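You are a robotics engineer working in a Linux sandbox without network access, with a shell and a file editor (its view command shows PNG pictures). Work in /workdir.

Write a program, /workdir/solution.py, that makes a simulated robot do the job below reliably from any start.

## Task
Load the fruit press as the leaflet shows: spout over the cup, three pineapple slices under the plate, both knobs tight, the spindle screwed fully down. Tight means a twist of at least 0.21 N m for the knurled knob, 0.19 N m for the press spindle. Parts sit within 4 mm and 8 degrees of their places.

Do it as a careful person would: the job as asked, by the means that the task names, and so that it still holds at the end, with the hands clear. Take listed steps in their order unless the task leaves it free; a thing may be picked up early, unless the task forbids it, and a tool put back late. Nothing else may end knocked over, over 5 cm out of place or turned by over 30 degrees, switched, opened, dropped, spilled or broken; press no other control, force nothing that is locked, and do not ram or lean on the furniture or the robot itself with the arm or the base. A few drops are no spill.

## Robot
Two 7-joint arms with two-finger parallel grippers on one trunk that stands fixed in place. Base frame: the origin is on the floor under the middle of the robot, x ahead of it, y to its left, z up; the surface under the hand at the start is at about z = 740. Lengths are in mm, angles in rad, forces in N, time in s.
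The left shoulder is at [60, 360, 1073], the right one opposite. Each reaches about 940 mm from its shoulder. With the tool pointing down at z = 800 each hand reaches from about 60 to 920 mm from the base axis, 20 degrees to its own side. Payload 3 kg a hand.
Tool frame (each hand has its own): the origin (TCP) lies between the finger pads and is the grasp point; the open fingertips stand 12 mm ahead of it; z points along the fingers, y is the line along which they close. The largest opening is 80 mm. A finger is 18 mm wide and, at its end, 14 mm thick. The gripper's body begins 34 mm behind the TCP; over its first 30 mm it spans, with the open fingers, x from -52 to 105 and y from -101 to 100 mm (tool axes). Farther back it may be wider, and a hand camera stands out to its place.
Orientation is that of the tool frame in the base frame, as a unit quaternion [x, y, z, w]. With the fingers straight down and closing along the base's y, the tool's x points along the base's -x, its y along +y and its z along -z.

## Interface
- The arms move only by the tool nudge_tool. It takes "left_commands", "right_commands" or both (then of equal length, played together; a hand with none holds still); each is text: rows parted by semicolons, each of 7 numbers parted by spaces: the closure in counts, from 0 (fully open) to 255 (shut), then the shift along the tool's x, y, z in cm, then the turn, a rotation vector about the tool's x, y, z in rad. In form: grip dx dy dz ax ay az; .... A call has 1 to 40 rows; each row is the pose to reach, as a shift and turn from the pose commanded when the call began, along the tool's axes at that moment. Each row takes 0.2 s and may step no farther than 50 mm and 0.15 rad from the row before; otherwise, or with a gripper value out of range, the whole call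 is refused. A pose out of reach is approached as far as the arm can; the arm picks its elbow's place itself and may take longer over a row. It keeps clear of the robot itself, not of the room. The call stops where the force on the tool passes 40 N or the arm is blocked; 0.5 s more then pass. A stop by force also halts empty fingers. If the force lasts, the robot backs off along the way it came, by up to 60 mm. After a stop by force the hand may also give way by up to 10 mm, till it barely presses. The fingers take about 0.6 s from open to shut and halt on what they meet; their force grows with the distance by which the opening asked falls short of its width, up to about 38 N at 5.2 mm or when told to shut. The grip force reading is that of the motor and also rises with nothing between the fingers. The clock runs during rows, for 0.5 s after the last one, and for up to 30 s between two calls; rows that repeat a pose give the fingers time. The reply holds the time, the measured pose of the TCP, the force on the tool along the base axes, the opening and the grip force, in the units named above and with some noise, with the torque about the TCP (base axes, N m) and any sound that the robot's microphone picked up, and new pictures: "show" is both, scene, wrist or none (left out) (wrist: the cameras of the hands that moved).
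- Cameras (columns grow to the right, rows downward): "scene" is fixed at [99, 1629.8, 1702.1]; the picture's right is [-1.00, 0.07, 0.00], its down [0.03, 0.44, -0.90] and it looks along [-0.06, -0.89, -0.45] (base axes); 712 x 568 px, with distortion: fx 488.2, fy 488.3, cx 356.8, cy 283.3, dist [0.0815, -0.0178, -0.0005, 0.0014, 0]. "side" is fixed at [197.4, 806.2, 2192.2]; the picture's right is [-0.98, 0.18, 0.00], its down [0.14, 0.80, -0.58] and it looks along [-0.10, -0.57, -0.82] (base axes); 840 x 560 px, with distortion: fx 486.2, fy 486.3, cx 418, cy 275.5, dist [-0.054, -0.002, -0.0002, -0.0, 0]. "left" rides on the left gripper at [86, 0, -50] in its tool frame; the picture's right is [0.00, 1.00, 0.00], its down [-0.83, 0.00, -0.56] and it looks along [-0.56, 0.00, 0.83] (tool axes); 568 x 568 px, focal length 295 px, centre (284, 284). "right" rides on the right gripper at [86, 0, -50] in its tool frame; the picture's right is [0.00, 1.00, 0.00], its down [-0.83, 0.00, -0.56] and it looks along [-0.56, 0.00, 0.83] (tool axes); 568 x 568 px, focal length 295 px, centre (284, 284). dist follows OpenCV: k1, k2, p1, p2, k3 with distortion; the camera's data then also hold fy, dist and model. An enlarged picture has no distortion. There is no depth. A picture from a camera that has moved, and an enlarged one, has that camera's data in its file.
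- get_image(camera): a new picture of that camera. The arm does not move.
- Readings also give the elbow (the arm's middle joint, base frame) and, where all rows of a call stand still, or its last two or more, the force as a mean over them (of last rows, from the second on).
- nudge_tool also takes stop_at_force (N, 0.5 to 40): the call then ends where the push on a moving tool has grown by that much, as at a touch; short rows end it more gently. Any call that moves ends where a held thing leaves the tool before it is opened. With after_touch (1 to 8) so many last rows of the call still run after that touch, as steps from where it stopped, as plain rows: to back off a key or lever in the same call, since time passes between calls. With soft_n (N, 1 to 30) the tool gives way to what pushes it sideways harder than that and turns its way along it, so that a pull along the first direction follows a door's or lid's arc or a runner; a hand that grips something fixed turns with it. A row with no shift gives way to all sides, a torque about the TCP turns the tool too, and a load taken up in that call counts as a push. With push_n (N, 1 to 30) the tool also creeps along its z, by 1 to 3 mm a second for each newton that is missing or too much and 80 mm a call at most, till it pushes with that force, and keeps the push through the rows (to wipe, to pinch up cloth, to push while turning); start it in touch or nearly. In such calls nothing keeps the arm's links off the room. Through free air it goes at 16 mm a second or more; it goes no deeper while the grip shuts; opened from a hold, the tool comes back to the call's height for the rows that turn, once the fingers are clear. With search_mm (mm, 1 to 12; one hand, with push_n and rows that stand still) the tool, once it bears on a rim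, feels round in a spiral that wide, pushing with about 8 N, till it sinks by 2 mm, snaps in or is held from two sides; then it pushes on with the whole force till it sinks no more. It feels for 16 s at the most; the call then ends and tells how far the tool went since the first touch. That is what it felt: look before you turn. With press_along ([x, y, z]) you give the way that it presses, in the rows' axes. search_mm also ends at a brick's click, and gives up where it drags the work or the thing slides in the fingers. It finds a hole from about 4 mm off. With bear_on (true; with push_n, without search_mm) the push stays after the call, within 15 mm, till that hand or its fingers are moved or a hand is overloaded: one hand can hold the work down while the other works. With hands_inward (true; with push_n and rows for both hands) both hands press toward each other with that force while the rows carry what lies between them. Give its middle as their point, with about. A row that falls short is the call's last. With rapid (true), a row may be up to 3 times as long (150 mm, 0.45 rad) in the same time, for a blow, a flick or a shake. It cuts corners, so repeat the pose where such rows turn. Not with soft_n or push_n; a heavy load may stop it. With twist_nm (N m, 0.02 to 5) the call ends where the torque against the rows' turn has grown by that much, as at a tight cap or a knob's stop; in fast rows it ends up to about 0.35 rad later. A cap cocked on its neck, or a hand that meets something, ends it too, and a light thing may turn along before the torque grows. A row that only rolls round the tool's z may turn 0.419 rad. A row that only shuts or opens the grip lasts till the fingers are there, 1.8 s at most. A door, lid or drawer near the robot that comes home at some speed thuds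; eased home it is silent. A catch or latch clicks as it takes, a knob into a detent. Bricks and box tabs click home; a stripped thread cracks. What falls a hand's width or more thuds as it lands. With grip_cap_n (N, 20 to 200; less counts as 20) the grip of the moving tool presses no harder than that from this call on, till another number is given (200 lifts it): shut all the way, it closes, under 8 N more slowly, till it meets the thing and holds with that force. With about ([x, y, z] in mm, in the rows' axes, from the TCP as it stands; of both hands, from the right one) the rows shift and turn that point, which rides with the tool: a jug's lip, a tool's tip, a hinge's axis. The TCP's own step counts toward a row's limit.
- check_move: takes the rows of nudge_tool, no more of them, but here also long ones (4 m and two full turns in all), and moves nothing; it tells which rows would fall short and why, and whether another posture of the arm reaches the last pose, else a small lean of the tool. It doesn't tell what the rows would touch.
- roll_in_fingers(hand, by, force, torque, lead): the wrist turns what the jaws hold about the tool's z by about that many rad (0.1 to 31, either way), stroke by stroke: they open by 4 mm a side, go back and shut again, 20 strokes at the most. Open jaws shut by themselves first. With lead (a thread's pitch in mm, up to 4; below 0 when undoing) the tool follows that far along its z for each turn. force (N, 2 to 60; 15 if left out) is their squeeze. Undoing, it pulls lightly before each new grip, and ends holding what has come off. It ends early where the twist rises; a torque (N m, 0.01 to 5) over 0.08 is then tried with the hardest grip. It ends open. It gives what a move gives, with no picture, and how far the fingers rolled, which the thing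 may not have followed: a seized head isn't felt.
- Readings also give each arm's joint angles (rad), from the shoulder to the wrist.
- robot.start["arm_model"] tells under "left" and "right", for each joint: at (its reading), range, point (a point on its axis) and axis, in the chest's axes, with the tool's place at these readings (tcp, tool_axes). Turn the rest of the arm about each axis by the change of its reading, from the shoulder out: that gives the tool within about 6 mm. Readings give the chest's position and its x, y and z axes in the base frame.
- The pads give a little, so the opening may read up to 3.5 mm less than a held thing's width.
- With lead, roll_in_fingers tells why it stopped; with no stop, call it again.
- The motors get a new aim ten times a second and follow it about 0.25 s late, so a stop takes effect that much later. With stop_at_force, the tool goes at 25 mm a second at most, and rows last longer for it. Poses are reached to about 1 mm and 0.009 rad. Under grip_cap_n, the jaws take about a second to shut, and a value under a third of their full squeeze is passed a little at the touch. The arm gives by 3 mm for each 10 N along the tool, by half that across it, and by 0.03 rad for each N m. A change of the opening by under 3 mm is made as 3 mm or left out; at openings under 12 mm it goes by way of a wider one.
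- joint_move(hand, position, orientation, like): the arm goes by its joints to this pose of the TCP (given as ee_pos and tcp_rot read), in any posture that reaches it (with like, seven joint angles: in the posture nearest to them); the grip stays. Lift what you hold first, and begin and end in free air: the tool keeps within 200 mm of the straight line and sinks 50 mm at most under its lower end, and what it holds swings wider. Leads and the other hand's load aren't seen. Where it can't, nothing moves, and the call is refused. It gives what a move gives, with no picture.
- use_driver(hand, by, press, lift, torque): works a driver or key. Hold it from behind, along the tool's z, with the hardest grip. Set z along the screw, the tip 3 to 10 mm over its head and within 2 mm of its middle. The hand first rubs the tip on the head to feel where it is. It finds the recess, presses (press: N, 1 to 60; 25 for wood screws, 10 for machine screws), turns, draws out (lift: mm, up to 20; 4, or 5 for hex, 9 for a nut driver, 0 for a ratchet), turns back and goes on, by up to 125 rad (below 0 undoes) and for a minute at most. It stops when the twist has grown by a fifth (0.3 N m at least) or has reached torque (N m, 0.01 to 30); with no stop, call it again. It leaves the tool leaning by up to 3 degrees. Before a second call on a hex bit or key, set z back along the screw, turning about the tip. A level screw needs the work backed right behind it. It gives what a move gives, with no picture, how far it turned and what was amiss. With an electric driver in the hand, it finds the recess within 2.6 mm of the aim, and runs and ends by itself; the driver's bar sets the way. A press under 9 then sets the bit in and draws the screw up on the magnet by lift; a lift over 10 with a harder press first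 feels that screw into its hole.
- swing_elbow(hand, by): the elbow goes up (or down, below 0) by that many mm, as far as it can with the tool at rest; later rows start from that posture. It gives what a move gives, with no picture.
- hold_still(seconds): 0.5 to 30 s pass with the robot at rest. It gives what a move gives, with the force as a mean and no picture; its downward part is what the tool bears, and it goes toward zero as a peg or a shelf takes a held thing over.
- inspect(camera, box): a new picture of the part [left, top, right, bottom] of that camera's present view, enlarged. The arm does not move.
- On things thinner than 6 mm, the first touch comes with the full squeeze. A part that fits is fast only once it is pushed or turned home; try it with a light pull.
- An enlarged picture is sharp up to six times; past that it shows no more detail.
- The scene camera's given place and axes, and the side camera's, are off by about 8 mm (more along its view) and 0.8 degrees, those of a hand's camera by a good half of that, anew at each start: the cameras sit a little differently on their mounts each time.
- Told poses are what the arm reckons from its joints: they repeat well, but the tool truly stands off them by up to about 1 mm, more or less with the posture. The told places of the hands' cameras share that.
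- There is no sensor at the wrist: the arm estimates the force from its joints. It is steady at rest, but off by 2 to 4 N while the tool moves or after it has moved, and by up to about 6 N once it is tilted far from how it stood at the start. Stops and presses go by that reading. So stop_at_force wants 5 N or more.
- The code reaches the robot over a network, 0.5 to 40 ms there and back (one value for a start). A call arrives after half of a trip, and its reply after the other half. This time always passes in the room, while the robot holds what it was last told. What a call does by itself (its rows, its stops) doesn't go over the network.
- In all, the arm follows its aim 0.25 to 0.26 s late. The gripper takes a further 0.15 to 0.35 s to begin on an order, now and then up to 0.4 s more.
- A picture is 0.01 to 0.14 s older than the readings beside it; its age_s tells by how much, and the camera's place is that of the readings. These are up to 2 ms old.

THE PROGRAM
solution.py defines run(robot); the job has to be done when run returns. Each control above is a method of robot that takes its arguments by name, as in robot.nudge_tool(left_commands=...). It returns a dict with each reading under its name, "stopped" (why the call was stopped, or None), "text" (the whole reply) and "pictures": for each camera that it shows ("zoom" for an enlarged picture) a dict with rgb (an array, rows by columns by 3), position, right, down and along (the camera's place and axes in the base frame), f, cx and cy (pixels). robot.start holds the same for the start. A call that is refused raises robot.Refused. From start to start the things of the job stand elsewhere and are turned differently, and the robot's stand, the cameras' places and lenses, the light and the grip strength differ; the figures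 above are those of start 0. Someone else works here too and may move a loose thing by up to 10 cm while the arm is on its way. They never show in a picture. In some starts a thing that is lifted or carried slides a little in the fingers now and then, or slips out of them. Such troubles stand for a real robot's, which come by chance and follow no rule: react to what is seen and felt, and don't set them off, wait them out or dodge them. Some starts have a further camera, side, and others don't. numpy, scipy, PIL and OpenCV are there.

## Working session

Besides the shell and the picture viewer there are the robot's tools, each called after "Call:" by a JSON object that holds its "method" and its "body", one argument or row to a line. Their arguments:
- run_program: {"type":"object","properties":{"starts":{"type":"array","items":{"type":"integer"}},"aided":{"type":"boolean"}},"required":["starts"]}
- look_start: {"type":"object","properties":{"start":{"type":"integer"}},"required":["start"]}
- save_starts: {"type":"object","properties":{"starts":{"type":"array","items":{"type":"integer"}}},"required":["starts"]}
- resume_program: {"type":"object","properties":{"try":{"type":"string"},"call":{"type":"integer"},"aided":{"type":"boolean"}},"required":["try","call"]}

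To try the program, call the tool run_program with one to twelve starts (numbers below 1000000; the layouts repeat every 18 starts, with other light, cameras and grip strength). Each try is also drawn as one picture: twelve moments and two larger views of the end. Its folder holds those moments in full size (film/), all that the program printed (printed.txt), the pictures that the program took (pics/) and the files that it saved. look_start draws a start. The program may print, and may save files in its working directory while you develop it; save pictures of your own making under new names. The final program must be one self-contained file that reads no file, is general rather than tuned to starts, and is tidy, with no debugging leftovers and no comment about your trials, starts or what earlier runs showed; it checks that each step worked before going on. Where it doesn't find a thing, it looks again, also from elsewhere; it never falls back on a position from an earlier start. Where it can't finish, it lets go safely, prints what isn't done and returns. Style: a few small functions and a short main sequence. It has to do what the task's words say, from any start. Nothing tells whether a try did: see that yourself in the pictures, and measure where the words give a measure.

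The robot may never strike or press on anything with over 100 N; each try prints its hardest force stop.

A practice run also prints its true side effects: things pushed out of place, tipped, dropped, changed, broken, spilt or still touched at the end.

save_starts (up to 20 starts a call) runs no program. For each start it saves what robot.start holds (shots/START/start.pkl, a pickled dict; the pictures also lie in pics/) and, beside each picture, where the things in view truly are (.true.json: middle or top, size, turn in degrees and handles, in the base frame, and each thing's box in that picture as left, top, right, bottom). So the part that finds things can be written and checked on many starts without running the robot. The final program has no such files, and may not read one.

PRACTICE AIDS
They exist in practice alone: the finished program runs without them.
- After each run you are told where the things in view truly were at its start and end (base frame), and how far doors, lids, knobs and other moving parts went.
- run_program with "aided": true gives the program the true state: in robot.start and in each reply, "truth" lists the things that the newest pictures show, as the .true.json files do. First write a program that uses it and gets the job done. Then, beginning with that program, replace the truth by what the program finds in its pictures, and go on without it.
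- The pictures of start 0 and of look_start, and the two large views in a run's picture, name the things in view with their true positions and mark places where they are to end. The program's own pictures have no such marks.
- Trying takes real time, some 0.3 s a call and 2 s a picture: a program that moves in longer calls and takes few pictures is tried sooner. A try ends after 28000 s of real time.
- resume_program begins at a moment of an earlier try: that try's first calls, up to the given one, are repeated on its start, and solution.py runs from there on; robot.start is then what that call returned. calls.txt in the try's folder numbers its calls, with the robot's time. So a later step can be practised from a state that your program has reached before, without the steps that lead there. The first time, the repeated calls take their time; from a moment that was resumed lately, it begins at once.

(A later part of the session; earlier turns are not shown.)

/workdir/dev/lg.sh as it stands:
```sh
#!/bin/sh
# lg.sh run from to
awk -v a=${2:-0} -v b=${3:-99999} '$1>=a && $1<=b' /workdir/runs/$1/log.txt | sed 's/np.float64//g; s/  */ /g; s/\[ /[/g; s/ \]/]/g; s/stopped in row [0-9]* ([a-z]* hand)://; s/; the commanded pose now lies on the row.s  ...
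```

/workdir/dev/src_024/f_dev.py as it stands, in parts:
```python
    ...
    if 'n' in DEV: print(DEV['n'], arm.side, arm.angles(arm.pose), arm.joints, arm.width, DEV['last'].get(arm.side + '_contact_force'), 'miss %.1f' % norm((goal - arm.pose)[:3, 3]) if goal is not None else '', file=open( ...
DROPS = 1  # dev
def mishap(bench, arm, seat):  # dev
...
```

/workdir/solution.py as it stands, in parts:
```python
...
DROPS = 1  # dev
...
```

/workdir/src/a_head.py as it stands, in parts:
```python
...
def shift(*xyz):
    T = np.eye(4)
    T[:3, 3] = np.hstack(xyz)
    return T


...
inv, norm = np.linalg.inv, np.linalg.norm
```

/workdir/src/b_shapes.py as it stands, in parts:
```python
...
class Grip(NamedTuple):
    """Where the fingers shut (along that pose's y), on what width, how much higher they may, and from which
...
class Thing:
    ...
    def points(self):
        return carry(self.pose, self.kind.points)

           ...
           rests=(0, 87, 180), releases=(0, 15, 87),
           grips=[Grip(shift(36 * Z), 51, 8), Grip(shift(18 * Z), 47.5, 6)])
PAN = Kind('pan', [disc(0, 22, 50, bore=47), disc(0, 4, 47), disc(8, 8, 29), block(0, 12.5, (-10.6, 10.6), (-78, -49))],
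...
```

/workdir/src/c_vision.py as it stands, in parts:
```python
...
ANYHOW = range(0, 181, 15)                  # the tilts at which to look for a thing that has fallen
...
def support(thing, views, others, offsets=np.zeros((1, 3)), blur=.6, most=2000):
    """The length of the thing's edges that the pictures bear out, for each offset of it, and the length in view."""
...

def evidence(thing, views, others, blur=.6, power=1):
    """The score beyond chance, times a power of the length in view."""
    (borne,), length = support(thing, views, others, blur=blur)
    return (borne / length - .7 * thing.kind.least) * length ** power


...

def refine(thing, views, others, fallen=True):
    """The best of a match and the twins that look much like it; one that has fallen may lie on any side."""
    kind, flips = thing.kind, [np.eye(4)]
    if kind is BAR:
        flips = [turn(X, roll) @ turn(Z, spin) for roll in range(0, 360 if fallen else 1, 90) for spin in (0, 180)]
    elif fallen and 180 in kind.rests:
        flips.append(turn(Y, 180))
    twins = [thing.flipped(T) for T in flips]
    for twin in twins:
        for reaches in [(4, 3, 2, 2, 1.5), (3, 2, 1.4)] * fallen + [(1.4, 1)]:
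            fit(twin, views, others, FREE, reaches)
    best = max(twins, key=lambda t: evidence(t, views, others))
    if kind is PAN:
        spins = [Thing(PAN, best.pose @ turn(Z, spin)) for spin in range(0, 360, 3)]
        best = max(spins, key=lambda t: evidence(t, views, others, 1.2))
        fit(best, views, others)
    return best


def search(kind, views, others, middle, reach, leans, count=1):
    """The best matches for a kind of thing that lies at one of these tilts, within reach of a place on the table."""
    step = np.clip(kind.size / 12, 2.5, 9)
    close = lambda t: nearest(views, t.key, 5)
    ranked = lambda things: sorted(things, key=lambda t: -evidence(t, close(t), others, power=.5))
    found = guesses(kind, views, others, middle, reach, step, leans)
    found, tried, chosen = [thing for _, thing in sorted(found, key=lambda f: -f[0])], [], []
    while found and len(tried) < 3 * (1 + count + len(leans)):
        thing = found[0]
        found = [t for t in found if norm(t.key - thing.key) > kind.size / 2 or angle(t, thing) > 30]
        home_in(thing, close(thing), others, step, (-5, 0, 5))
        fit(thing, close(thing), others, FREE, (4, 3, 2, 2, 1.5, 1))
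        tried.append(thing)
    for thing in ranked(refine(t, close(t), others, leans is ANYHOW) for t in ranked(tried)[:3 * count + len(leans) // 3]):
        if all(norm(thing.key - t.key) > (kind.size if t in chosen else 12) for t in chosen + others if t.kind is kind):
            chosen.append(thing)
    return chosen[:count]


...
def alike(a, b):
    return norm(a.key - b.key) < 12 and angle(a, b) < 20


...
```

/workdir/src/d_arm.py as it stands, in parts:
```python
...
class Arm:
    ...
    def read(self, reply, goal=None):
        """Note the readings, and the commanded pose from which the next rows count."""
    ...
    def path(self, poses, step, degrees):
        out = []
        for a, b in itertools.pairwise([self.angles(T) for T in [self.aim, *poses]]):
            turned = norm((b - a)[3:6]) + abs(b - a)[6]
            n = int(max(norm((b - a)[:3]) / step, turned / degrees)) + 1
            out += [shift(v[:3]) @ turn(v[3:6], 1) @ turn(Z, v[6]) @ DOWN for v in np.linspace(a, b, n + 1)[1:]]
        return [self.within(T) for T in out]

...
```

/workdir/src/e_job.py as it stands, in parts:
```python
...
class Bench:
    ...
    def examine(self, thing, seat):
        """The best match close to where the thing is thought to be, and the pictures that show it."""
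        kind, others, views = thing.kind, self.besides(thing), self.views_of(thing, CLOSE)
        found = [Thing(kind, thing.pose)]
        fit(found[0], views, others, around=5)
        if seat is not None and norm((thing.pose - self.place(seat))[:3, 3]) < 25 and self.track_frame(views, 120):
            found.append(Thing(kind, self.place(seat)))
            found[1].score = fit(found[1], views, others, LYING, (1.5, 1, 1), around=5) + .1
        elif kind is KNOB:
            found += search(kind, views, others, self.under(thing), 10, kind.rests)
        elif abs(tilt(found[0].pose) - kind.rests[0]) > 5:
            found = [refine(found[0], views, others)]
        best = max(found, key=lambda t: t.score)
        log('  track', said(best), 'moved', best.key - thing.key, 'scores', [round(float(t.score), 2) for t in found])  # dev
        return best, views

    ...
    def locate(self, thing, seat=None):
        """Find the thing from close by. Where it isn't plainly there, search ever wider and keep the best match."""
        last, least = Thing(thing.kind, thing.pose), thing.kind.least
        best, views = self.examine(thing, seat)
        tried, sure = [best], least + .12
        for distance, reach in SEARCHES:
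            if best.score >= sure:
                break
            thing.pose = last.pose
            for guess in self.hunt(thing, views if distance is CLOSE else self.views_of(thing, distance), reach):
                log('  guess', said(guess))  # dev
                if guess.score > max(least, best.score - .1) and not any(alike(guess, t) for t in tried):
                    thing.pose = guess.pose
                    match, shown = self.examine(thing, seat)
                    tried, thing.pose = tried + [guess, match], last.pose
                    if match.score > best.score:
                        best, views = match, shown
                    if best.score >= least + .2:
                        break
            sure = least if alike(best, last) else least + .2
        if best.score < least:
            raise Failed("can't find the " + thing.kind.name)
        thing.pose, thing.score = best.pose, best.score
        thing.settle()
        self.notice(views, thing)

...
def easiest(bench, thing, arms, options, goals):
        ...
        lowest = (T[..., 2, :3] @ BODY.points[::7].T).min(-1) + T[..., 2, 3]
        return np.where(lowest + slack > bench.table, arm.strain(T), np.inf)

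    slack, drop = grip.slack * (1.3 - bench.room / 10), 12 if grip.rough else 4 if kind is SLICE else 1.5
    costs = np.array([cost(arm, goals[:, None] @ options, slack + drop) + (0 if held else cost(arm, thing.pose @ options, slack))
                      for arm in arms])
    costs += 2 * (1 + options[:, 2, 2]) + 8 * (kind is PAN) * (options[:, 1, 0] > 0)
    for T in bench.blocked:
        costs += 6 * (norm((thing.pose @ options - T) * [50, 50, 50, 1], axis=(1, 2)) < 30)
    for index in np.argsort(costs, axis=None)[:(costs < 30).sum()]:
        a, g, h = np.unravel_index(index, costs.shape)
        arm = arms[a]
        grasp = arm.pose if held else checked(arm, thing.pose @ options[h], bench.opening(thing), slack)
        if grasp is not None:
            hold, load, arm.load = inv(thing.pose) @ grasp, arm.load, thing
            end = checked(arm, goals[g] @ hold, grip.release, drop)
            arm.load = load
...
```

```bash
cd /workdir; for r in runs/02[0-5]_*; do grep -A12 "INSTALL cup" $r/log.txt | grep -m1 " grip " ; done | awk '{print $4}' | sort -n | tr '\n' ' '; echo; W=175 dev/lg.sh 025_start63 1000 1700 | grep  "knob\|plan\|grip" | head -70
```

```text
49.3 49.4 49.5 49.5 49.6 49.6 49.7 49.7 49.7 49.9 50.1 50.1 50.2 50.2 50.2 50.2 50.3 50.4 50.4 50.4 50.4 50.5 50.5 50.5 50.5 50.5 50.5 50.7 50.7 50.7 50.7 50.7 50.7 50.7 50.7 50.7 50.8 50.8 50.8 50.8 50.8 50.8 50.9 51.0 51.4 
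1006 1699 track knob 0.80 [634.1 -81.1 925.3] t0.0 [err [0.1 0.9 -0.2] t0] moved [-0.1 0.2 -0.3] scores [0.7, 0.8]
1006 1699 seat knob [0.4 -0.2 0.] 0.0
1006 1699 TIGHTEN knob
1011 1703 sight knob 0.73 [634.1 -81.5 926.1] t0.0 [err [0.1 0.5 0.6] t0] moved [0.1 -0.5 0.7]
1015 1710 grip 27.5
1027 1898 track knob 0.79 [633.9 -81.1 918.7] t0.0 [err [-0.1 0.9 0.2] t0] moved [-0. 0.3 0.1] scores [0.68, 0.79]
1027 1898 seat knob [0.4 -0.3 0.] 0.0
1033 1904 track knob 0.70 [562.8 -525.4 763.1] t2.8 [err [-0.4 -0.5 0.6] t0] moved [-0.3 -0.2 0.8] scores [0.7, 0.7]
1033 1904 INSTALL knob
1039 1911 track knob 0.75 [563.1 -525.2 762.3] t0.9 [err [0.1 -0.2 -0.2] t0] moved [0.3 0.3 -0.9] scores [0.74, 0.75]
1039 1911 seat knob [308.3 -72.3 -163.5] 0.0
1041 1911 plan right cost 0.0 room 8 w 29 pick [563.1 -525.2 763.9 0. 0. 0. 24.9] put [634.6 -216.6 927.4 0. 0. 0. 60.1] 2
1045 1916 sight knob 0.13 [566.3 -522.1 761.7] t0.0 [err [-58.7 -57.1 -0.8] t0] moved [3.2 3. -0.6]
1045 1916 RETRY knob it is not where it was
1051 1920 track knob 0.13 [568.5 -535.5 756.3] t87.9 [err [-55.8 -73.9 -2.9] t0] moved [5.4 -10.3 -6.] scores [0.11, 0.13]
1051 1920 guess knob 0.68 [625. -465.4 762.8] t2.1 [err [0.1 -0.5 0.3] t0]
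1057 1926 track knob 0.71 [626.1 -464.6 761.5] t0.9 [err [1. 0.4 -1.] t0] moved [1.1 0.8 -1.2] scores [0.71, 0.71]
1057 1926 seat knob [247.9 -9.1 -164.3] 0.0
1059 1926 plan right cost 0.4 room 8 w 29 pick [626.1 -464.6 763.7 0. 0. 0. 89.3] put [634.6 -216.6 928. 0. 0. 0. 60.1] 9
1063 1932 sight knob 0.75 [625.3 -464.9 763.] t0.0 [err [0.3 0.1 0.5] t0] moved [-0.8 -0.3 1.5]
1067 1940 grip 29.0
1073 1949 DROP knob 1.09 [607.2 -200.1 961.4]
1073 1949 RETRY knob test drop
1083 1960 track knob 0.35 [607.2 -187. 913.8] t92.1 [err [-23.4 -104.4 -1.] t0] moved [0.1 13.3 -46.4] scores [0.13, 0.35]
1083 1960 guess knob 0.46 [633.3 -154.8 915.] t176.2 [err [-1. -72.9 3.5] t0]
1089 1970 track knob 0.46 [632.5 -153.9 915.4] t174.4 [err [-1.8 -72. 3.9] t0] moved [-0.7 1. 0.4] scores [0.46, 0.41]
1089 1970 guess knob 0.44 [619.4 -239.2 763.9] t88.0 [err [-14.6 -160.7 -151.2] t0]
1089 1970 guess knob 0.49 [632.4 -152.7 919.2] t142.4 [err [-2.6 -72.6 7.] t0]
1095 1989 track knob 0.41 [633.9 -152.2 917.5] t145.3 [err [-1.1 -71.9 5.3] t0] moved [1.5 0.5 -1.7] scores [0.41, 0.38]
1095 1989 guess knob 0.49 [746.1 -349.9 771.3] t112.9 [err [115.3 -268. -142.3] t0]
1101 1998 track knob 0.17 [746.2 -350.2 772.1] t110.3 [err [115.5 -268.2 -141.7] t0] moved [0.1 -0.2 0.8] scores [0.17]
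1107 2005 guess knob 0.55 [632.4 -155.5 917.3] t175.2 [err [-1.9 -73.5 5.8] t0]
1107 2005 guess knob 0.44 [628.6 -94.5 933.1] t4.7 [err [-5.6 -12.7 14.6] t0]
1107 2005 guess knob 0.64 [633.8 -150.7 916.5] t154.5 [err [-0.8 -70.1 4.7] t0]
1107 2005 guess knob 0.45 [510.8 -139.6 793.6] t103.7 [err [-126.5 -56.6 -120.5] t0]
1159 2099 guess knob 0.35 [577.7 623.2 753.6] t89.1 [err [-52.8 705.6 -161.5] t0]
1159 2099 guess knob 0.34 [671.6 -124. 814.6] t91.0 [err [40.8 -40.7 -100.3] t0]
1159 2099 guess knob 0.39 [766.3 -177.6 769.3] t74.2 [err [128.9 -95.5 -146.7] t0]
1159 2099 guess knob 0.39 [689.9 -138.6 798.6] t105.3 [err [59.3 -56.5 -115.5] t0]
1159 2099 seat knob [-62.8 -1.9 -10.4] 174.4
1177 2159 no plan
1177 2159 no plan
1177 2159 no plan
1177 2159 no plan
1178 2159 no plan
1183 2164 no plan
1205 2164 no plan
1320 2164 plan right cost 5.0 room 5 w 29 pick [632.6 -154.4 921.3 1.5 -5.4 0. 150.1] put [390.5 -70.5 753.2 0. -0. 0. 90.] 107
1324 2191 sight knob 0.31 [638. -151.3 914.8] t174.4 [err [3.7 -69.4 3.3] t0] moved [5.4 3.1 -0.2]
1324 2191 RETRY knob it is not where it was
1330 2197 track knob 0.41 [632.4 -155.1 917.7] t175.1 [err [-1.9 -73.2 6.2] t0] moved [-0.2 -0.8 2.7] scores [0.4, 0.41]
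1330 2197 guess knob 0.41 [632.4 -155.1 917.7] t175.1 [err [-1.9 -73.2 6.2] t0]
1330 2197 guess knob 0.42 [629.6 -14.6 755.1] t52.1 [err [-5. 64.7 -162.] t0]
1330 2197 guess knob 0.50 [634. -150.8 911.4] t153.6 [err [-0.3 -70.3 -0.5] t0]
1336 2219 track knob 0.48 [634. -150.2 909.7] t152.2 [err [-0.5 -69.8 -2.2] t0] moved [-0. 0.6 -1.7] scores [0.48, 0.36]
1336 2219 guess knob 0.48 [760.4 -300.5 775.6] t57.0 [err [123.5 -218.5 -141.3] t0]
1342 2227 track knob 0.27 [761. -292.4 775.5] t51.9 [err [124.2 -210.4 -141.7] t0] moved [0.5 8.1 -0.1] scores [0.27, 0.27]
1348 2236 guess knob 0.50 [633.7 -153.3 917.] t175.1 [err [-0.6 -71.2 5.5] t0]
1348 2236 guess knob 0.49 [591.1 -111.6 810.9] t78.9 [err [-40.2 -31.8 -104.8] t0]
1354 2247 track knob 0.38 [604.7 -106.2 831.1] t91.7 [err [-27.6 -27.2 -83.8] t0] moved [13.6 5.4 20.2] scores [0.18, 0.38]
1354 2247 guess knob 0.53 [634.4 -145.4 913.5] t141.0 [err [0.4 -65.6 1.2] t0]
1354 2247 guess knob 0.52 [591. -111.2 810.4] t76.9 [err [-40.5 -31.4 -105.4] t0]
1405 2336 guess knob 0.32 [969.8 -608.1 755.3] t53.2 [err [333.2 -527.1 -161.8] t0]
1405 2336 guess knob 0.30 [568.3 617.2 756.4] t90.3 [err [-62.2 699.6 -158.6] t0]
1405 2336 guess knob 0.42 [765.4 -142.8 774.3] t73.8 [err [128.1 -60.7 -141.7] t0]
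1405 2336 guess knob 0.39 [756. -175.3 764.] t106.1 [err [125.4 -93.3 -150.] t0]
1405 2336 seat knob [-67.3 -0.5 -15.5] 152.2
1411 2373 no plan
1411 2373 no plan
1411 2373 no plan
```

```bash
cd /workdir && cat dev/ed.py && python3 - <<'E'
import sys; sys.path.insert(0,'dev')
import re
def sub(f,a,b):
    s=open('src/'+f).read(); assert s.count(a)==1,(f,a,s.count(a)); open('src/'+f,'w').write(s.replace(a,b))
sub('b_shapes.py',"Grip(shift(36 * Z), 51, 8)","Grip(shift(36 * Z), 49.7, 8)")
sub('c_vision.py','''def evidence(thing, views, others, blur=.6, power=1):
    """The score beyond chance, times a power of the length in view."""
    (borne,), length = support(thing, views, others, blur=blur)
    return (borne / length - .7 * thing.kind.least) * length ** power
''','''def evidence(thing, views, others, table, blur=.6, power=1):
    """The score beyond chance, times a power of the length in view. Reaching into the table counts against it."""
    (borne,), length = support(thing, views, others, blur=blur)
    sunk = max(table - 5 - thing.points[:, 2].min(), 0)
    return (borne / length - .7 * thing.kind.least - .1 * sunk) * length ** power
''')
sub('c_vision.py',"def refine(thing, views, others, fallen=True):","def refine(thing, views, others, table, fallen=True):")
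sub('c_vision.py',"best = max(twins, key=lambda t: evidence(t, views, others))","best = max(twins, key=lambda t: evidence(t, views, others, table))")
sub('c_vision.py',"evidence(t, views, others, 1.2))","evidence(t, views, others, table, 1.2))")
sub('c_vision.py',"    step = np.clip(kind.size / 12, 2.5, 9)\n","    step, table = np.clip(kind.size / 12, 2.5, 9), middle[2]\n")
sub('c_vision.py',"-evidence(t, close(t), others, power=.5))","-evidence(t, close(t), others, table, power=.5))")
sub('c_vision.py',"refine(t, close(t), others, leans is ANYHOW)","refine(t, close(t), others, table, leans is ANYHOW)")
sub('e_job.py',"refine(found[0], views, others)]","refine(found[0], views, others, self.table)]")
sub('e_job.py',"""                if guess.score > max(least, best.score - .1) and not any(alike(guess, t) for t in tried):
""","""                stale = any(alike(guess, t) and guess.score < t.score + .1 for t in tried)
                if guess.score > max(least, best.score - .1) and not stale:
""")
sub('e_job.py',"costs += 6 * (norm((thing.pose @ options - T)","costs += 11 * (norm((thing.pose @ options - T)")
sub('f_dev.py',"DROPS = 1","DROPS = 0")
E
./build.sh; cat dev/t23.py | head -40; cat dev/rb.py
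```

```text
def sub(path, a, b, n=1):
    path='/workdir/src/'+path
    s=open(path).read(); assert s.count(a)==n,(path,a,s.count(a)); open(path,'w').write(s.replace(a,b))
def between(path, a, z, b):
    path='/workdir/src/'+path
    s=open(path).read(); assert s.count(a)==1,(path,a,s.count(a)); i=s.index(a); j=s.index(z,i) if z else len(s); open(path,'w').write(s[:i]+b+s[j:])
1482 solution.py
from rb import *
def cases(pat='024_*'):
    for run in sorted(glob.glob('/workdir/runs/'+pat)):
        for l in open(run+'/log.txt'):
            if 'DROP' in l: yield os.path.basename(run),int(l.split()[0]),l.split()[3]
if __name__=='__main__':
  for run,n,name in cases():
    if name not in sys.argv[1:]: continue
    b,V=rebuild(run,n+8); kind=KINDS[name]; vs=[px(v) for v in V if v.n>n][:2]
    t=max(b.all(kind),key=lambda t:t.key[2]); tr=min([x for v in V if n<v.n<n+200 for x in v.d['truth'] if name in x['name']],key=lambda x:0)
    others=b.besides(t); t0=time.time()
    R=search(kind,vs,others,t.key*[1,1,0]+b.table*Z,150,ANYHOW,2)
    print(run[9:],name,'truth',tr['centre'],tr['tilt'],'%.0fs'%(time.time()-t0),*['| %s t%.0f s%.2f ev %.0f'%((carry(r.pose,kind.middle)-tr['centre']).round(),tilt(r.pose),r.score,evidence(r,vs,others)) for r in R],flush=True)
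from rv import *
class R:
    class Refused(Exception): pass
    def __init__(s,st): s.start=pickle.load(open(f'/workdir/shots/{st%18}/start.pkl','rb'))
def rebuild(run,n):
    V=rviews(run); st=int(run.split('start')[1]); b=Bench(R(st)); p=f'/workdir/runs/{run}/cal.pkl'
    if not os.path.exists(p):
        S=[px(v) for v in V if not v.d['things']]; A={s:fake(s) for s in('left','right')}
        for v in S: v.arm=A[v.d['side']]
        pts=calibrate(S); pickle.dump((pts,bare_spots(S,np.array([560,-50,740.]))),open(p,'wb'))
    pts,b.spots=pickle.load(open(p,'rb')); v=[v for v in V if v.n<=n][-1]
    b.things=leaflet(pts,740)+v.things; b.table=v.d['table']; b.reaches=lambda *a:True
    return b,V
def why(b,arm,T,width):
    out=[]
    for kind,pose,margin in [(hand(round(width)),T,b.room/5),(BODY,T,b.room/2),(WRIST,shift(arm.wrist(T)),b.room)]:
        own=carry(pose,kind.points); best=(b.table+margin-own[:,2].min(),'table')
        for t in b.things:
            g=min(t.entry(own+1000*Z,-Z,margin).min(),Thing(kind,pose).entry(carry(t.pose,t.kind.points)-1000*Z,Z,margin).min())
            best=max(best,(1000-g,t.kind.name))
        if best[0]>0: out.append('%s/%s %.1f'%(kind.name[:4],best[1][:6],best[0]))
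    return out
```

```bash
cd /workdir/dev && cat t25.py && export OMP_NUM_THREADS=1 && (timeout 560 python3 t25.py 023_start25 023_start48 023_start52 023_start53 023_start54 > /tmp/a.txt 2>&1 & timeout 560 python3 t25.py 025_start57 025_start58 025_start59 025_start60 025_start61 > /tmp/b.txt 2>&1; wait); cut -c1-330 /tmp/a.txt /tmp/b.txt
```

```text
from rb import *
import lib
for run in sys.argv[1:]:
    V=rviews(run); S=[px(v) for v in V if not v.d['things']]; v0=[v for v in V if v.d['things']][0]
    for v in S: v.arm.mount=[w for w in V if w.d['things'] and w.d['side']==v.d['side']][0].d['mount']
    b,_=rebuild(run,v0.n); things=b.things[:len(b.things)-len(v0.things)]; table=740.; DEV['truth']=truth(int(run.split('start')[1])); t0=time.time(); out=[]
    for kind,count in STOCK:
        found=search(kind,S,things,MIDDLE+table*Z,EXTENT,kind.rests[:{KNOB:4,SPINDLE:3,PLATE:2}.get(kind,1)],count)
        for t in found:
            t.settle()
            if kind is FRAME: table=t.pose[2,3]
            if kind in(TRAY,BOARD): t.pose=at_height(t.pose,table); fit(t,S,things,LYING,around=8)
            o=min([o for o in v0.things if o.kind is kind],key=lambda o:norm(o.key-t.key))
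            if norm(o.key-t.key)>4 or (angle(o,t)>8 and kind is not TRAY) or t.score<kind.least+.05: out.append(said(t)+' OLD '+said(o)+' ang %.0f'%angle(o,t))
        if len(found)<count: out.append('missing '+kind.name)
        things+=found
    print(run,'%.0fs'%(time.time()-t0),*out,sep='\n    ' if out else ' ',flush=True)
023_start25 88s
023_start48 85s
023_start52
    92s
    frame 0.67 [752.8 -55.6 794.8] t0.0 [err [ 0.1 -1.3 -2. ] t0] OLD frame 0.00 [752.9 -55.  799.9] t0.0 [err [ 0.2 -0.6  3.1] t0] ang 0
    tray 0.86 [708.8 212.9 742.8] t0.1 [err [-1.2 -2.1 -1.2] t0] OLD tray 0.00 [706.5 214.1 747.8] t0.0 [err [-3.5 -0.9  3.8] t0] ang 0
    board 0.67 [ 639.8 -306.4  748.8] t0.0 [err [-0.2 -1.5 -1.2] t0] OLD board 0.00 [ 637.5 -304.4  753.8] t0.1 [err [-2.4  0.6  3.7] t0] ang 0
023_start53
    84s
    board 0.71 [ 629.4 -404.3  750.1] t0.1 [err [-0.6  0.1 -0. ] t0] OLD board 0.00 [ 627.6 -402.6  753.8] t0.1 [err [-2.4  1.6  3.7] t0] ang 0
    spindle 0.56 [ 771.3 -488.4  778.1] t63.4 [err [-1.2  1.2  0.9] t65] OLD spindle 0.00 [ 770.9 -487.3  779.1] t70.8 [err [-4.5  0.7  6. ] t65] ang 9
023_start54 82s
025_start57 84s
025_start58 86s
025_start59 78s
025_start60
    82s
    tray 0.89 [719.3 262.6 743.7] t0.1 [err [-0.7 -0.4 -0.3] t0] OLD tray 0.00 [717.6 260.4 747.3] t0.1 [err [-2.4 -2.6  3.3] t0] ang 0
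    board 0.64 [ 639.9 -255.2  749.6] t0.2 [err [-0.1 -0.2 -0.5] t0] OLD board 0.00 [ 638.8 -253.8  753.3] t0.1 [err [-1.2  1.   3.3] t0] ang 0
    spindle 0.60 [ 789.4 -195.2  776.9] t64.7 [err [1.8 1.  0.4] t65] OLD spindle 0.00 [ 788.6 -194.9  778.3] t69.6 [err [-1.5 -1.8  4.5] t65] ang 8
    knob 0.78 [ 675.2 -386.5  752.9] t10.8 [err [ 0.1  0.2 -1.5] t12] OLD knob 0.00 [ 675.3 -386.6  753.5] t0.0 [err [ 0.3 -0.6 -1. ] t12] ang 11
025_start61 83s
```

```bash
cd /workdir && cp solution.py dev/sol_026.py
```

```text
(no output)
```

Call:
{"method": "run_program", "body": {
  "starts": [100,101,102,103,104,105,106,107],
  "aided": true
}}

```text
start 100: the program ran to its end; ended at 1418 s after 591 calls; force stops 0; side effects: none; picture: runs/026_start100/film.png
truly, at the start (base frame, mm): fruit press frame middle [667.0, -108.0, 829.0], turned -83.0 degrees; juice cup middle [677.0, 331.0, 760.0], turned -55.0 degrees; spouted juice pan middle [700.0, 105.0, 755.0], turned -90.0 degrees; perforated sleeve middle [738.0, 213.0, 779.0], turned -90.0 degrees; pineapple slice middle [584.0, 168.0, 752.0], turned 5.0 degrees; pineapple slice middle [478.0, 154.0, 748.0], turned -93.0 degrees; pineapple slice middle [591.0, 77.0, 752.0], turned 10.0 degrees; press plate middle [502.0, -347.0, 751.0], turned -4.0 degrees; press crossbar middle [650.0, -355.0, 770.0], turned -90.0 degrees; knurled knob middle [754.0, -260.0, 759.0], turned -163.0 degrees; knurled knob middle [578.0, -350.0, 759.0], turned 107.0 degrees; press spindle middle [809.0, -347.0, 757.0], turned 2.0 degrees; red press tray middle [663.0, 163.0, 745.0], turned -90.0 degrees; press parts board middle [650.0, -355.0, 765.0], turned -90.0 degrees; fruit press leaflet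 middle [922.0, -159.0, 873.0], turned -88.0 degrees
truly, at the end (base frame, mm): fruit press frame middle [667.0, -108.0, 829.0], turned -83.0 degrees; juice cup middle [604.0, -115.0, 772.0], turned -37.0 degrees; spouted juice pan middle [684.0, -106.0, 807.0], turned -83.0 degrees; perforated sleeve middle [698.0, -106.0, 835.0], turned -85.0 degrees; pineapple slice middle [697.0, -105.0, 829.0], turned 18.0 degrees; pineapple slice middle [698.0, -105.0, 846.0], turned -126.0 degrees; pineapple slice middle [698.0, -105.0, 812.0], turned -9.0 degrees; press plate middle [698.0, -106.0, 866.0], turned 13.0 degrees; press crossbar middle [698.0, -104.0, 902.0], turned -83.0 degrees; knurled knob middle [689.0, -37.0, 915.0], turned -168.0 degrees; knurled knob middle [705.0, -172.0, 915.0], turned 106.0 degrees; press spindle middle [698.0, -104.0, 924.0], turned -11.0 degrees; press parts board middle [650.0, -355.0, 765.0], turned -90.0 degrees

start 101: the program ran to its end; ended at 1416 s after 592 calls; force stops 0; side effects: none; picture: runs/026_start101/film.png
truly, at the start (base frame, mm): fruit press frame middle [724.0, -106.0, 829.0], turned -89.0 degrees; juice cup middle [735.0, 244.0, 764.0], turned -85.0 degrees; spouted juice pan middle [771.0, 99.0, 755.0], turned -85.0 degrees; perforated sleeve middle [798.0, 210.0, 779.0], turned -85.0 degrees; pineapple slice middle [656.0, 212.0, 752.0], turned 125.0 degrees; pineapple slice middle [522.0, 188.0, 748.0], turned 126.0 degrees; pineapple slice middle [664.0, 61.0, 752.0], turned 15.0 degrees; press plate middle [607.0, -352.0, 761.0], turned 175.0 degrees; press crossbar middle [700.0, -355.0, 770.0], turned -90.0 degrees; knurled knob middle [786.0, -249.0, 759.0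], turned -118.0 degrees; knurled knob middle [588.0, -502.0, 749.0], turned 60.0 degrees; press spindle middle [763.0, -464.0, 762.0], turned 113.0 degrees; red press tray middle [728.0, 153.0, 745.0], turned -85.0 degrees; press parts board middle [700.0, -355.0, 765.0], turned -90.0 degrees
truly, at the end (base frame, mm): fruit press frame middle [724.0, -106.0, 829.0], turned -89.0 degrees; juice cup middle [662.0, -108.0, 772.0], turned -57.0 degrees; spouted juice pan middle [738.0, -106.0, 807.0], turned -89.0 degrees; perforated sleeve middle [754.0, -106.0, 835.0], turned -124.0 degrees; pineapple slice middle [754.0, -103.0, 829.0], turned 133.0 degrees; pineapple slice middle [753.0, -106.0, 846.0], turned 95.0 degrees; pineapple slice middle [753.0, -105.0, 812.0], turned 12.0 degrees; press plate middle [754.0, -106.0, 866.0], turned -166.0 degrees; press crossbar middle [754.0, -106.0, 902.0], turned -89.0 degrees; knurled knob middle [752.0, -38.0, 915.0], turned -124.0 degrees; knurled knob middle [755.0, -174.0, 915.0], turned 57.0 degrees; press spindle middle [754.0, -106.0, 924.0], turned -145.0 degrees

start 102: the program ran to its end; ended at 1566 s after 629 calls; force stops 0; side effects: none; picture: runs/026_start102/film.png
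truly, at the start (base frame, mm): fruit press frame middle [587.0, -56.0, 829.0], turned 91.0 degrees; juice cup middle [588.0, 301.0, 764.0], turned -67.0 degrees; spouted juice pan middle [647.0, 157.0, 755.0], turned -90.0 degrees; perforated sleeve middle [685.0, 265.0, 779.0], turned -90.0 degrees; pineapple slice middle [427.0, 336.0, 748.0], turned -46.0 degrees; pineapple slice middle [372.0, 190.0, 748.0], turned -31.0 degrees; pineapple slice middle [522.0, 134.0, 752.0], turned 70.0 degrees; press plate middle [501.0, -323.0, 761.0], turned -43.0 degrees; press crossbar middle [600.0, -305.0, 770.0], turned -90.0 degrees; knurled knob middle [479.0, -195.0, 751.0], turned 38.0 degrees; knurled knob middle [455.0, -425.0, 749.0], turned -100.0 degrees; press spindle middle [661.0, -235.0, 767.0], turned 154.0 degrees; press parts board middle [600.0, -305.0, 765.0], turned -90.0 degrees; red press tray middle [610.0, 215.0, 745.0], turned -90.0 degrees; fruit press leaflet middle [867.0, -81.0, 873.0], turned -90.0 degrees
truly, at the end (base frame, mm): fruit press frame middle [587.0, -56.0, 829.0], turned 91.0 degrees; juice cup middle [650.0, -56.0, 772.0], turned -35.0 degrees; spouted juice pan middle [571.0, -57.0, 807.0], turned 90.0 degrees; perforated sleeve middle [556.0, -56.0, 835.0], turned -114.0 degrees; pineapple slice middle [554.0, -56.0, 846.0], turned -93.0 degrees; pineapple slice middle [557.0, -57.0, 829.0], turned -60.0 degrees; pineapple slice middle [557.0, -58.0, 812.0], turned 56.0 degrees; press plate middle [556.0, -56.0, 866.0], turned -16.0 degrees; press crossbar middle [556.0, -57.0, 902.0], turned 91.0 degrees; knurled knob middle [558.0, -125.0, 915.0], turned 106.0 degrees; knurled knob middle [556.0, 11.0, 915.0],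 turned -80.0 degrees; press spindle middle [556.0, -57.0, 924.0], turned -88.0 degrees; press parts board middle [600.0, -305.0, 765.0], turned -90.0 degrees

start 103: the program ran to its end; ended at 1472 s after 610 calls; force stops 0; side effects: none; picture: runs/026_start103/film.png
truly, at the start (base frame, mm): fruit press frame middle [609.0, -6.0, 829.0], turned -96.0 degrees; juice cup middle [679.0, 364.0, 764.0], turned -85.0 degrees; spouted juice pan middle [714.0, 218.0, 755.0], turned -85.0 degrees; perforated sleeve middle [742.0, 329.0, 779.0], turned -85.0 degrees; pineapple slice middle [589.0, 433.0, 748.0], turned 129.0 degrees; pineapple slice middle [491.0, 272.0, 748.0], turned -56.0 degrees; pineapple slice middle [608.0, 181.0, 752.0], turned 15.0 degrees; press plate middle [484.0, -289.0, 751.0], turned 50.0 degrees; press crossbar middle [632.0, -260.0, 770.0], turned -86.0 degrees; knurled knob middle [559.0, -204.0, 759.0], turned -48.0 degrees; knurled knob middle [556.0, -404.0, 754.0], turned -5.0 degrees; press spindle middle [715.0, -204.0, 762.0], turned 175.0 degrees; press parts board middle [632.0, -260.0, 765.0], turned -86.0 degrees; red press tray middle [672.0, 272.0, 745.0], turned -85.0 degrees
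truly, at the end (base frame, mm): fruit press frame middle [608.0, -6.0, 829.0], turned -96.0 degrees; juice cup middle [547.0, 1.0, 772.0], turned -80.0 degrees; spouted juice pan middle [624.0, -7.0, 807.0], turned -96.0 degrees; perforated sleeve middle [639.0, -10.0, 835.0], turned -111.0 degrees; pineapple slice middle [639.0, -8.0, 846.0], turned 103.0 degrees; pineapple slice middle [639.0, -9.0, 829.0], turned -74.0 degrees; pineapple slice middle [640.0, -9.0, 812.0], turned -3.0 degrees; press plate middle [639.0, -10.0, 866.0], turned 74.0 degrees; press crossbar middle [639.0, -8.0, 902.0], turned -96.0 degrees; knurled knob middle [646.0, 59.0, 915.0], turned -78.0 degrees; knurled knob middle [631.0, -77.0, 915.0], turned -120.0 degrees; press spindle middle [639.0, -8.0, 924.0], turned -112.0 degrees

start 104: the program ran to its end; ended at 1035 s after 642 calls; force stops 0; side effects: none; picture: runs/026_start104/film.png
truly, at the start (base frame, mm): fruit press frame middle [674.0, -93.0, 829.0], turned -97.0 degrees; juice cup middle [698.0, 266.0, 764.0], turned -91.0 degrees; spouted juice pan middle [717.0, 117.0, 755.0], turned -91.0 degrees; perforated sleeve middle [757.0, 224.0, 779.0], turned -91.0 degrees; pineapple slice middle [596.0, 274.0, 752.0], turned 137.0 degrees; pineapple slice middle [414.0, 132.0, 748.0], turned 151.0 degrees; pineapple slice middle [607.0, 92.0, 752.0], turned 9.0 degrees; press plate middle [507.0, -454.0, 751.0], turned 169.0 degrees; press crossbar middle [656.0, -354.0, 770.0], turned -91.0 degrees; knurled knob middle [717.0, -274.0, 759.0], turned -94.0 degrees; knurled knob middle [629.0, -522.0, 749.0], turned 73.0 degrees; press spindle middle [602.0, -257.0, 766.0], turned 50.0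 degrees; red press tray middle [681.0, 176.0, 745.0], turned -91.0 degrees; press parts board middle [656.0, -354.0, 765.0], turned -91.0 degrees; fruit press leaflet middle [906.0, -210.0, 873.0], turned -90.0 degrees
truly, at the end (base frame, mm): fruit press frame middle [674.0, -93.0, 829.0], turned -97.0 degrees; juice cup middle [613.0, -84.0, 772.0], turned -80.0 degrees; spouted juice pan middle [689.0, -94.0, 807.0], turned -97.0 degrees; perforated sleeve middle [704.0, -96.0, 835.0], turned -127.0 degrees; pineapple slice middle [704.0, -96.0, 846.0], turned 130.0 degrees; pineapple slice middle [706.0, -97.0, 829.0], turned 130.0 degrees; pineapple slice middle [703.0, -96.0, 812.0], turned 5.0 degrees; press plate middle [705.0, -96.0, 866.0], turned -158.0 degrees; press crossbar middle [704.0, -97.0, 902.0], turned -97.0 degrees; knurled knob middle [799.0, -28.0, 755.0], turned -153.0 degrees; knurled knob middle [629.0, -522.0, 749.0], turned 73.0 degrees; press spindle middle [650.0, -231.0, 762.0], turned 63.0 degrees; press parts board middle [667.0, -358.0, 765.0], turned -109.0 degrees
crossbar: stopped in row 4 (right hand): the held thing left the tool; the commanded pose is now the measured one; trying again
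Stopped: can't find the knob. Not done: knobs, spindle.

start 105: the program ran to its end; ended at 1971 s after 841 calls; force stops 0; side effects: none; picture: runs/026_start105/film.png
truly, at the start (base frame, mm): fruit press frame middle [618.0, -1.0, 829.0], turned -84.0 degrees; juice cup middle [658.0, 420.0, 760.0], turned -115.0 degrees; spouted juice pan middle [669.0, 200.0, 755.0], turned -90.0 degrees; perforated sleeve middle [707.0, 308.0, 779.0], turned -90.0 degrees; pineapple slice middle [560.0, 345.0, 752.0], turned -90.0 degrees; pineapple slice middle [559.0, 259.0, 752.0], turned -40.0 degrees; pineapple slice middle [559.0, 173.0, 752.0], turned 10.0 degrees; press plate middle [461.0, -295.0, 757.0], turned -14.0 degrees; press crossbar middle [600.0, -255.0, 770.0], turned -90.0 degrees; knurled knob middle [538.0, -195.0, 759.0], turned -104.0 degrees; knurled knob middle [469.0, -411.0, 749.0], turned -124.0 degrees; press spindle middle [692.0, -304.0, 767.0], turned 68.0 degrees; red press tray middle [631.0, 258.0, 745.0], turned -90.0 degrees; press parts board middle [600.0, -255.0, 765.0], turned -90.0 degrees
truly, at the end (base frame, mm): fruit press frame middle [618.0, -1.0, 829.0], turned -84.0 degrees; juice cup middle [556.0, -7.0, 772.0], turned -12.0 degrees; spouted juice pan middle [634.0, 0.0, 807.0], turned -84.0 degrees; perforated sleeve middle [647.0, 2.0, 835.0], turned -110.0 degrees; pineapple slice middle [647.0, 1.0, 846.0], turned -117.0 degrees; pineapple slice middle [648.0, 3.0, 829.0], turned -57.0 degrees; pineapple slice middle [648.0, 1.0, 812.0], turned 5.0 degrees; press plate middle [647.0, 1.0, 866.0], turned 7.0 degrees; press crossbar middle [648.0, 2.0, 902.0], turned -84.0 degrees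; knurled knob middle [640.0, 70.0, 915.0], turned -122.0 degrees; knurled knob middle [655.0, -65.0, 915.0], turned -111.0 degrees; press spindle middle [648.0, 2.0, 924.0], turned 111.0 degrees; press parts board middle [600.0, -255.0, 765.0], turned -90.0 degrees
cup: stopped in row 3 (left hand): the held thing left the tool; the commanded pose is now the measured one; trying again
cup: stopped in row 4 (right hand): the held thing left the tool; the commanded pose is now the measured one; trying again

start 106: the program ran to its end; ended at 682 s after 368 calls; force stops 0; side effects: none; picture: runs/026_start106/film.png
truly, at the start (base frame, mm): fruit press frame middle [723.0, -53.0, 829.0], turned -93.0 degrees; juice cup middle [766.0, 381.0, 760.0], turned 159.0 degrees; spouted juice pan middle [748.0, 157.0, 755.0], turned -90.0 degrees; perforated sleeve middle [745.0, 278.0, 779.0], turned 14.0 degrees; pineapple slice middle [465.0, 228.0, 748.0], turned 108.0 degrees; pineapple slice middle [548.0, 382.0, 748.0], turned 89.0 degrees; pineapple slice middle [638.0, 129.0, 752.0], turned 10.0 degrees; press plate middle [691.0, -445.0, 757.0], turned 174.0 degrees; press crossbar middle [700.0, -305.0, 770.0], turned -90.0 degrees; knurled knob middle [787.0, -243.0, 759.0], turned -177.0 degrees; knurled knob middle [566.0, -423.0, 749.0], turned -30.0 degrees; press spindle middle [780.0, -372.0, 767.0], turned -26.0 degrees; red press tray middle [710.0, 215.0, 745.0], turned -90.0 degrees; press parts board middle [700.0, -305.0, 765.0], turned -90.0 degrees
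truly, at the end (base frame, mm): fruit press frame middle [723.0, -53.0, 829.0], turned -93.0 degrees; juice cup middle [660.0, -50.0, 772.0], turned 166.0 degrees; spouted juice pan middle [738.0, -55.0, 807.0], turned -92.0 degrees; perforated sleeve middle [452.0, -107.0, 775.0], turned -7.0 degrees; pineapple slice middle [745.0, -67.0, 829.0], turned 97.0 degrees; pineapple slice middle [548.0, 382.0, 748.0], turned 89.0 degrees; pineapple slice middle [745.0, -67.0, 812.0], turned -13.0 degrees; press plate middle [691.0, -445.0, 757.0], turned 174.0 degrees; press crossbar middle [700.0, -305.0, 770.0], turned -90.0 degrees; knurled knob middle [787.0, -243.0, 759.0], turned -177.0 degrees; knurled knob middle [566.0, -423.0, 749.0], turned -30.0 degrees; press spindle middle [780.0, -372.0, 767.0], turned -26.0 degrees
Stopped: there is no way to take the slice. Not done: slices, plate, crossbar, knobs, spindle.

start 107: the program ran to its end; ended at 1451 s after 623 calls; force stops 0; side effects: none; picture: runs/026_start107/film.png
truly, at the start (base frame, mm): fruit press frame middle [701.0, -139.0, 829.0], turned -94.0 degrees; juice cup middle [745.0, 280.0, 760.0], turned -131.0 degrees; spouted juice pan middle [771.0, 69.0, 755.0], turned -85.0 degrees; perforated sleeve middle [798.0, 180.0, 779.0], turned -85.0 degrees; pineapple slice middle [647.0, 116.0, 752.0], turned -175.0 degrees; pineapple slice middle [497.0, 200.0, 748.0], turned 118.0 degrees; pineapple slice middle [665.0, 31.0, 752.0], turned 15.0 degrees; press plate middle [554.0, -521.0, 757.0], turned 41.0 degrees; press crossbar middle [690.0, -403.0, 770.0], turned -89.0 degrees; knurled knob middle [773.0, -354.0, 759.0], turned 25.0 degrees; knurled knob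 middle [539.0, -423.0, 749.0], turned 161.0 degrees; press spindle middle [773.0, -520.0, 762.0], turned -89.0 degrees; red press tray middle [728.0, 123.0, 745.0], turned -85.0 degrees; press parts board middle [690.0, -403.0, 765.0], turned -89.0 degrees
truly, at the end (base frame, mm): fruit press frame middle [701.0, -139.0, 829.0], turned -94.0 degrees; juice cup middle [638.0, -135.0, 772.0], turned -125.0 degrees; spouted juice pan middle [717.0, -141.0, 807.0], turned -94.0 degrees; perforated sleeve middle [732.0, -141.0, 835.0], turned -135.0 degrees; pineapple slice middle [730.0, -141.0, 829.0], turned -167.0 degrees; pineapple slice middle [734.0, -141.0, 846.0], turned 93.0 degrees; pineapple slice middle [733.0, -142.0, 812.0], turned 30.0 degrees; press plate middle [732.0, -142.0, 866.0], turned 64.0 degrees; press crossbar middle [731.0, -141.0, 902.0], turned -94.0 degrees; knurled knob middle [736.0, -73.0, 915.0], turned -5.0 degrees; knurled knob middle [727.0, -209.0, 915.0], turned 167.0 degrees; press spindle middle [731.0, -141.0, 924.0], turned -105.0 degrees; press parts board middle [687.0, -402.0, 765.0], turned -88.0 degrees
slice: the fingers missed it; trying again
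```

```bash
cd /workdir && n=$(grep "INSTALL sleeve" runs/026_start106/log.txt | head -1 | awk '{print $1}'); W=185 dev/lg.sh 026_start106 $n 330 | head -70
```

```text
 132 221 track frame 0.61 [752.9 -54.6 795.6] t0.2 [err [0.3 -0.2 -1.1] t0] moved [0.6 1. -1.3] scores [0.61]
 132 221 track pan 0.80 [751.8 -55.5 806.6] t0.0 [err [-0.3 -0.8 -0.4] t0] moved [-1.1 -0.9 -0.] scores [0.71, 0.8]
 132 221 seat pan [0.9 -1.1 -0.] 0.2
 132 221 INSTALL sleeve
 140 234 track sleeve 0.83 [745.3 277.3 779.5] t0.5 [err [0.3 -0.7 0.5] t0] moved [0.4 0.5 2.3] scores [0.83]
 140 234 seat sleeve [-331.2 -22.9 -55.1] 0.0
 141 238 unwind left [0.682, -0.918, -0.794, 2.597, -0.623, 1.335, 0.295]
 142 240 unwound [-0.291, -0.628, 0.031, 2.641, 0.017, 1.127, -0.274]
 156 240 plan left cost 5.4 room 8 w 70 pick [745.3 277.3 808.5 -6.8 -7.3 0. -43.1] put [752.9 -54.6 863.6 -8.9 -4.6 0. -62.6] 20
 160 246 sight sleeve 0.80 [745.1 277.7 779.1] t0.0 [err [0.1 -0.3 0.1] t0] moved [-0.2 0.4 -0.4]
 164 253 grip 71.5
 171 261 hold same 0.70 best 0.70 moved [0.3 -0. -0.1 -0. 0.1 -0.] bias [-2.4 0.8 -0.6] w 71.5 sleeve 0.83 [724.1 -69.1 872.8] t0.1 [err [-0.9 -0.1 0.8] t0]
 171 261 track frame 0.64 [753.1 -55.2 795.5] t0.2 [err [0.4 -0.9 -1.2] t0] moved [0.2 -0.6 -0.1] scores [0.64]
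 174 268 put short 0.8 off [0.6 -0.2]
 183 283 track frame 0.65 [752.9 -54.8 795.] t0.1 [err [0.2 -0.5 -1.7] t0] moved [-0.2 0.4 -0.5] scores [0.65]
 183 283 track sleeve 0.82 [754. -55.1 834.] t0.0 [err [0. -0.1 -1.] t0] moved [1.1 -0.4 -0.] scores [0.74, 0.82]
 183 283 seat sleeve [0.3 1.1 -0.] 0.0
 183 283 INSTALL slice
 191 297 track slice 0.90 [638.3 128.9 760.5] t1.2 [err [0.2 -0.2 0.3] t0] moved [0.2 0.4 2.9] scores [0.9]
 191 297 seat slice [-178.5 -122.6 -59.] 0.0
 197 302 plan right cost 3.6 room 8 w 54 pick [638.3 128.9 765.3 19.6 -4.1 0. 78.] put [753. -54.8 885.2 13.5 -14.7 0. 42.5] 8
 201 309 sight slice 0.81 [638.3 129.2 759.] t0.0 [err [0.3 0.2 -1.2] t0] moved [-0. 0.3 -1.5]
 205 318 grip 54.2
 212 326 hold same 0.47 best 0.70 moved [-0.4 0. 0.5 0.3 2.1 -0.] bias [-2.2 0.7 -1.9] w 53.8 slice 0.90 [774.9 -78.7 923.5] t0.0 [err [-0.1 0.3 -1.7] t0]
 212 326 guide sleeve 0.68 [753.9 -55.4 834.3] t0.0 [err [-0.1 -0.4 -0.7] t0] [0.9 -0.6]
 215 332 put short -0.8 off [0.4 0.2]
 224 343 track frame 0.65 [753.1 -54.7 795.7] t0.0 [err [0.3 -0.3 -1.1] t0] moved [0.1 0.1 0.7] scores [0.65]
 224 343 track slice 0.65 [753.5 -55.4 818.2] t0.6 [err [-0.4 -0.4 -2.] t0] moved [0.5 -0.7 -2.] scores [0.65, 0.65]
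 224 343 seat slice [0.7 0.5 -2.] 0.0
 224 343 INSTALL slice
 231 356 track slice 0.88 [464.7 228.9 756.7] t0.6 [err [-0.3 0.8 0.5] t0] moved [-0.6 0.4 3.2] scores [0.88]
 231 356 seat slice [-270.2 -300.9 -80.5] 0.0
 234 360 plan right cost 2.3 room 8 w 54 pick [464.7 228.9 760.2 9.7 -2.2 0. 77.] put [753. -54.6 884.8 6.7 -7.4 0. 42.4] 2
 238 367 sight slice 0.88 [464.6 228. 755.2] t0.0 [err [-0.4 0. -1.] t0] moved [-0.1 -0.9 -1.5]
 242 376 grip 53.5
 249 384 hold same 0.46 best 0.54 moved [-0.3 -0.1 -0.6 0.1 1.4 -0.] bias [-2.6 1.7 -2.] w 53.5 slice 0.88 [774.4 -77.6 923.8] t0.2 [err [-0.6 -0.5 -1.4] t0]
 249 384 guide sleeve 0.69 [753.9 -56.5 834.3] t0.0 [err [-0.1 -1.5 -0.7] t0] [0.9 -1.9]
 252 390 put short -0.9 off [0.2 0.3]
 261 402 track frame 0.65 [752.8 -54.8 795.3] t0.1 [err [0.1 -0.4 -1.5] t0] moved [-0.2 -0.1 -0.4] scores [0.65]
 261 402 track slice 0.38 [753.8 -55.6 836.8] t0.0 [err [0.8 0.4 16.6] t0] moved [1. -0.9 -0.] scores [0.28, 0.38]
 261 402 guess slice 0.53 [755.1 -57.2 884.5] t8.1 [err [-5.2 -8.3 26.4] t73]
 267 411 track slice 0.48 [752.7 -57.5 883.9] t10.0 [err [-7.7 -8.8 25.8] t73] moved [-2.4 -0.3 -0.6] scores [0.48]
 267 411 guess slice 0.33 [753.6 -53.4 834.9] t3.5 [err [0.7 3.1 14.7] t0]
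 267 411 guess slice 0.70 [765.6 -44.3 847.4] t106.5 [err [-0.1 0.3 -0.3] t73]
 273 430 track slice 0.70 [766.1 -44.9 846.1] t106.5 [err [0.4 -0.3 -1.6] t73] moved [0.5 -0.7 -1.3] scores [0.7]
 273 430 seat slice [0.8 1.9 14.] 73.5
 273 430 no plan
 273 430 no plan
 273 430 no plan
 273 430 no plan
 275 430 plan right cost 8.5 room 8 w 17.22038503600095 pick [778.1 -64.7 873. 0. -0. 0. 105.] put [499.5 -118.7 785.5 -6.7 28.6 0. 75.] 3
 279 465 sight slice 0.66 [754.2 -54.7 851.3] t73.5 [err [-0.1 0.6 -1.1] t73] moved [-0.5 1. 0.5]
 283 476 grip 4.0
 288 482 hold same 0.02 best 0.13 moved [-4.3 -6.9 13.6 0.1 -1.6 0.1] bias [-2.4 1.7 -0.8] w 4.0 slice 0.70 [474.1 -100.6 868.1] t44.2 [err [-265.3 -32.3 33.2] t0]
 299 512 track slice 0.11 [473.5 -98. 774.5] t46.9 [err [-265.8 -29.3 -43.1] t0] moved [-1.2 3. 2.1] scores [0.11]
```

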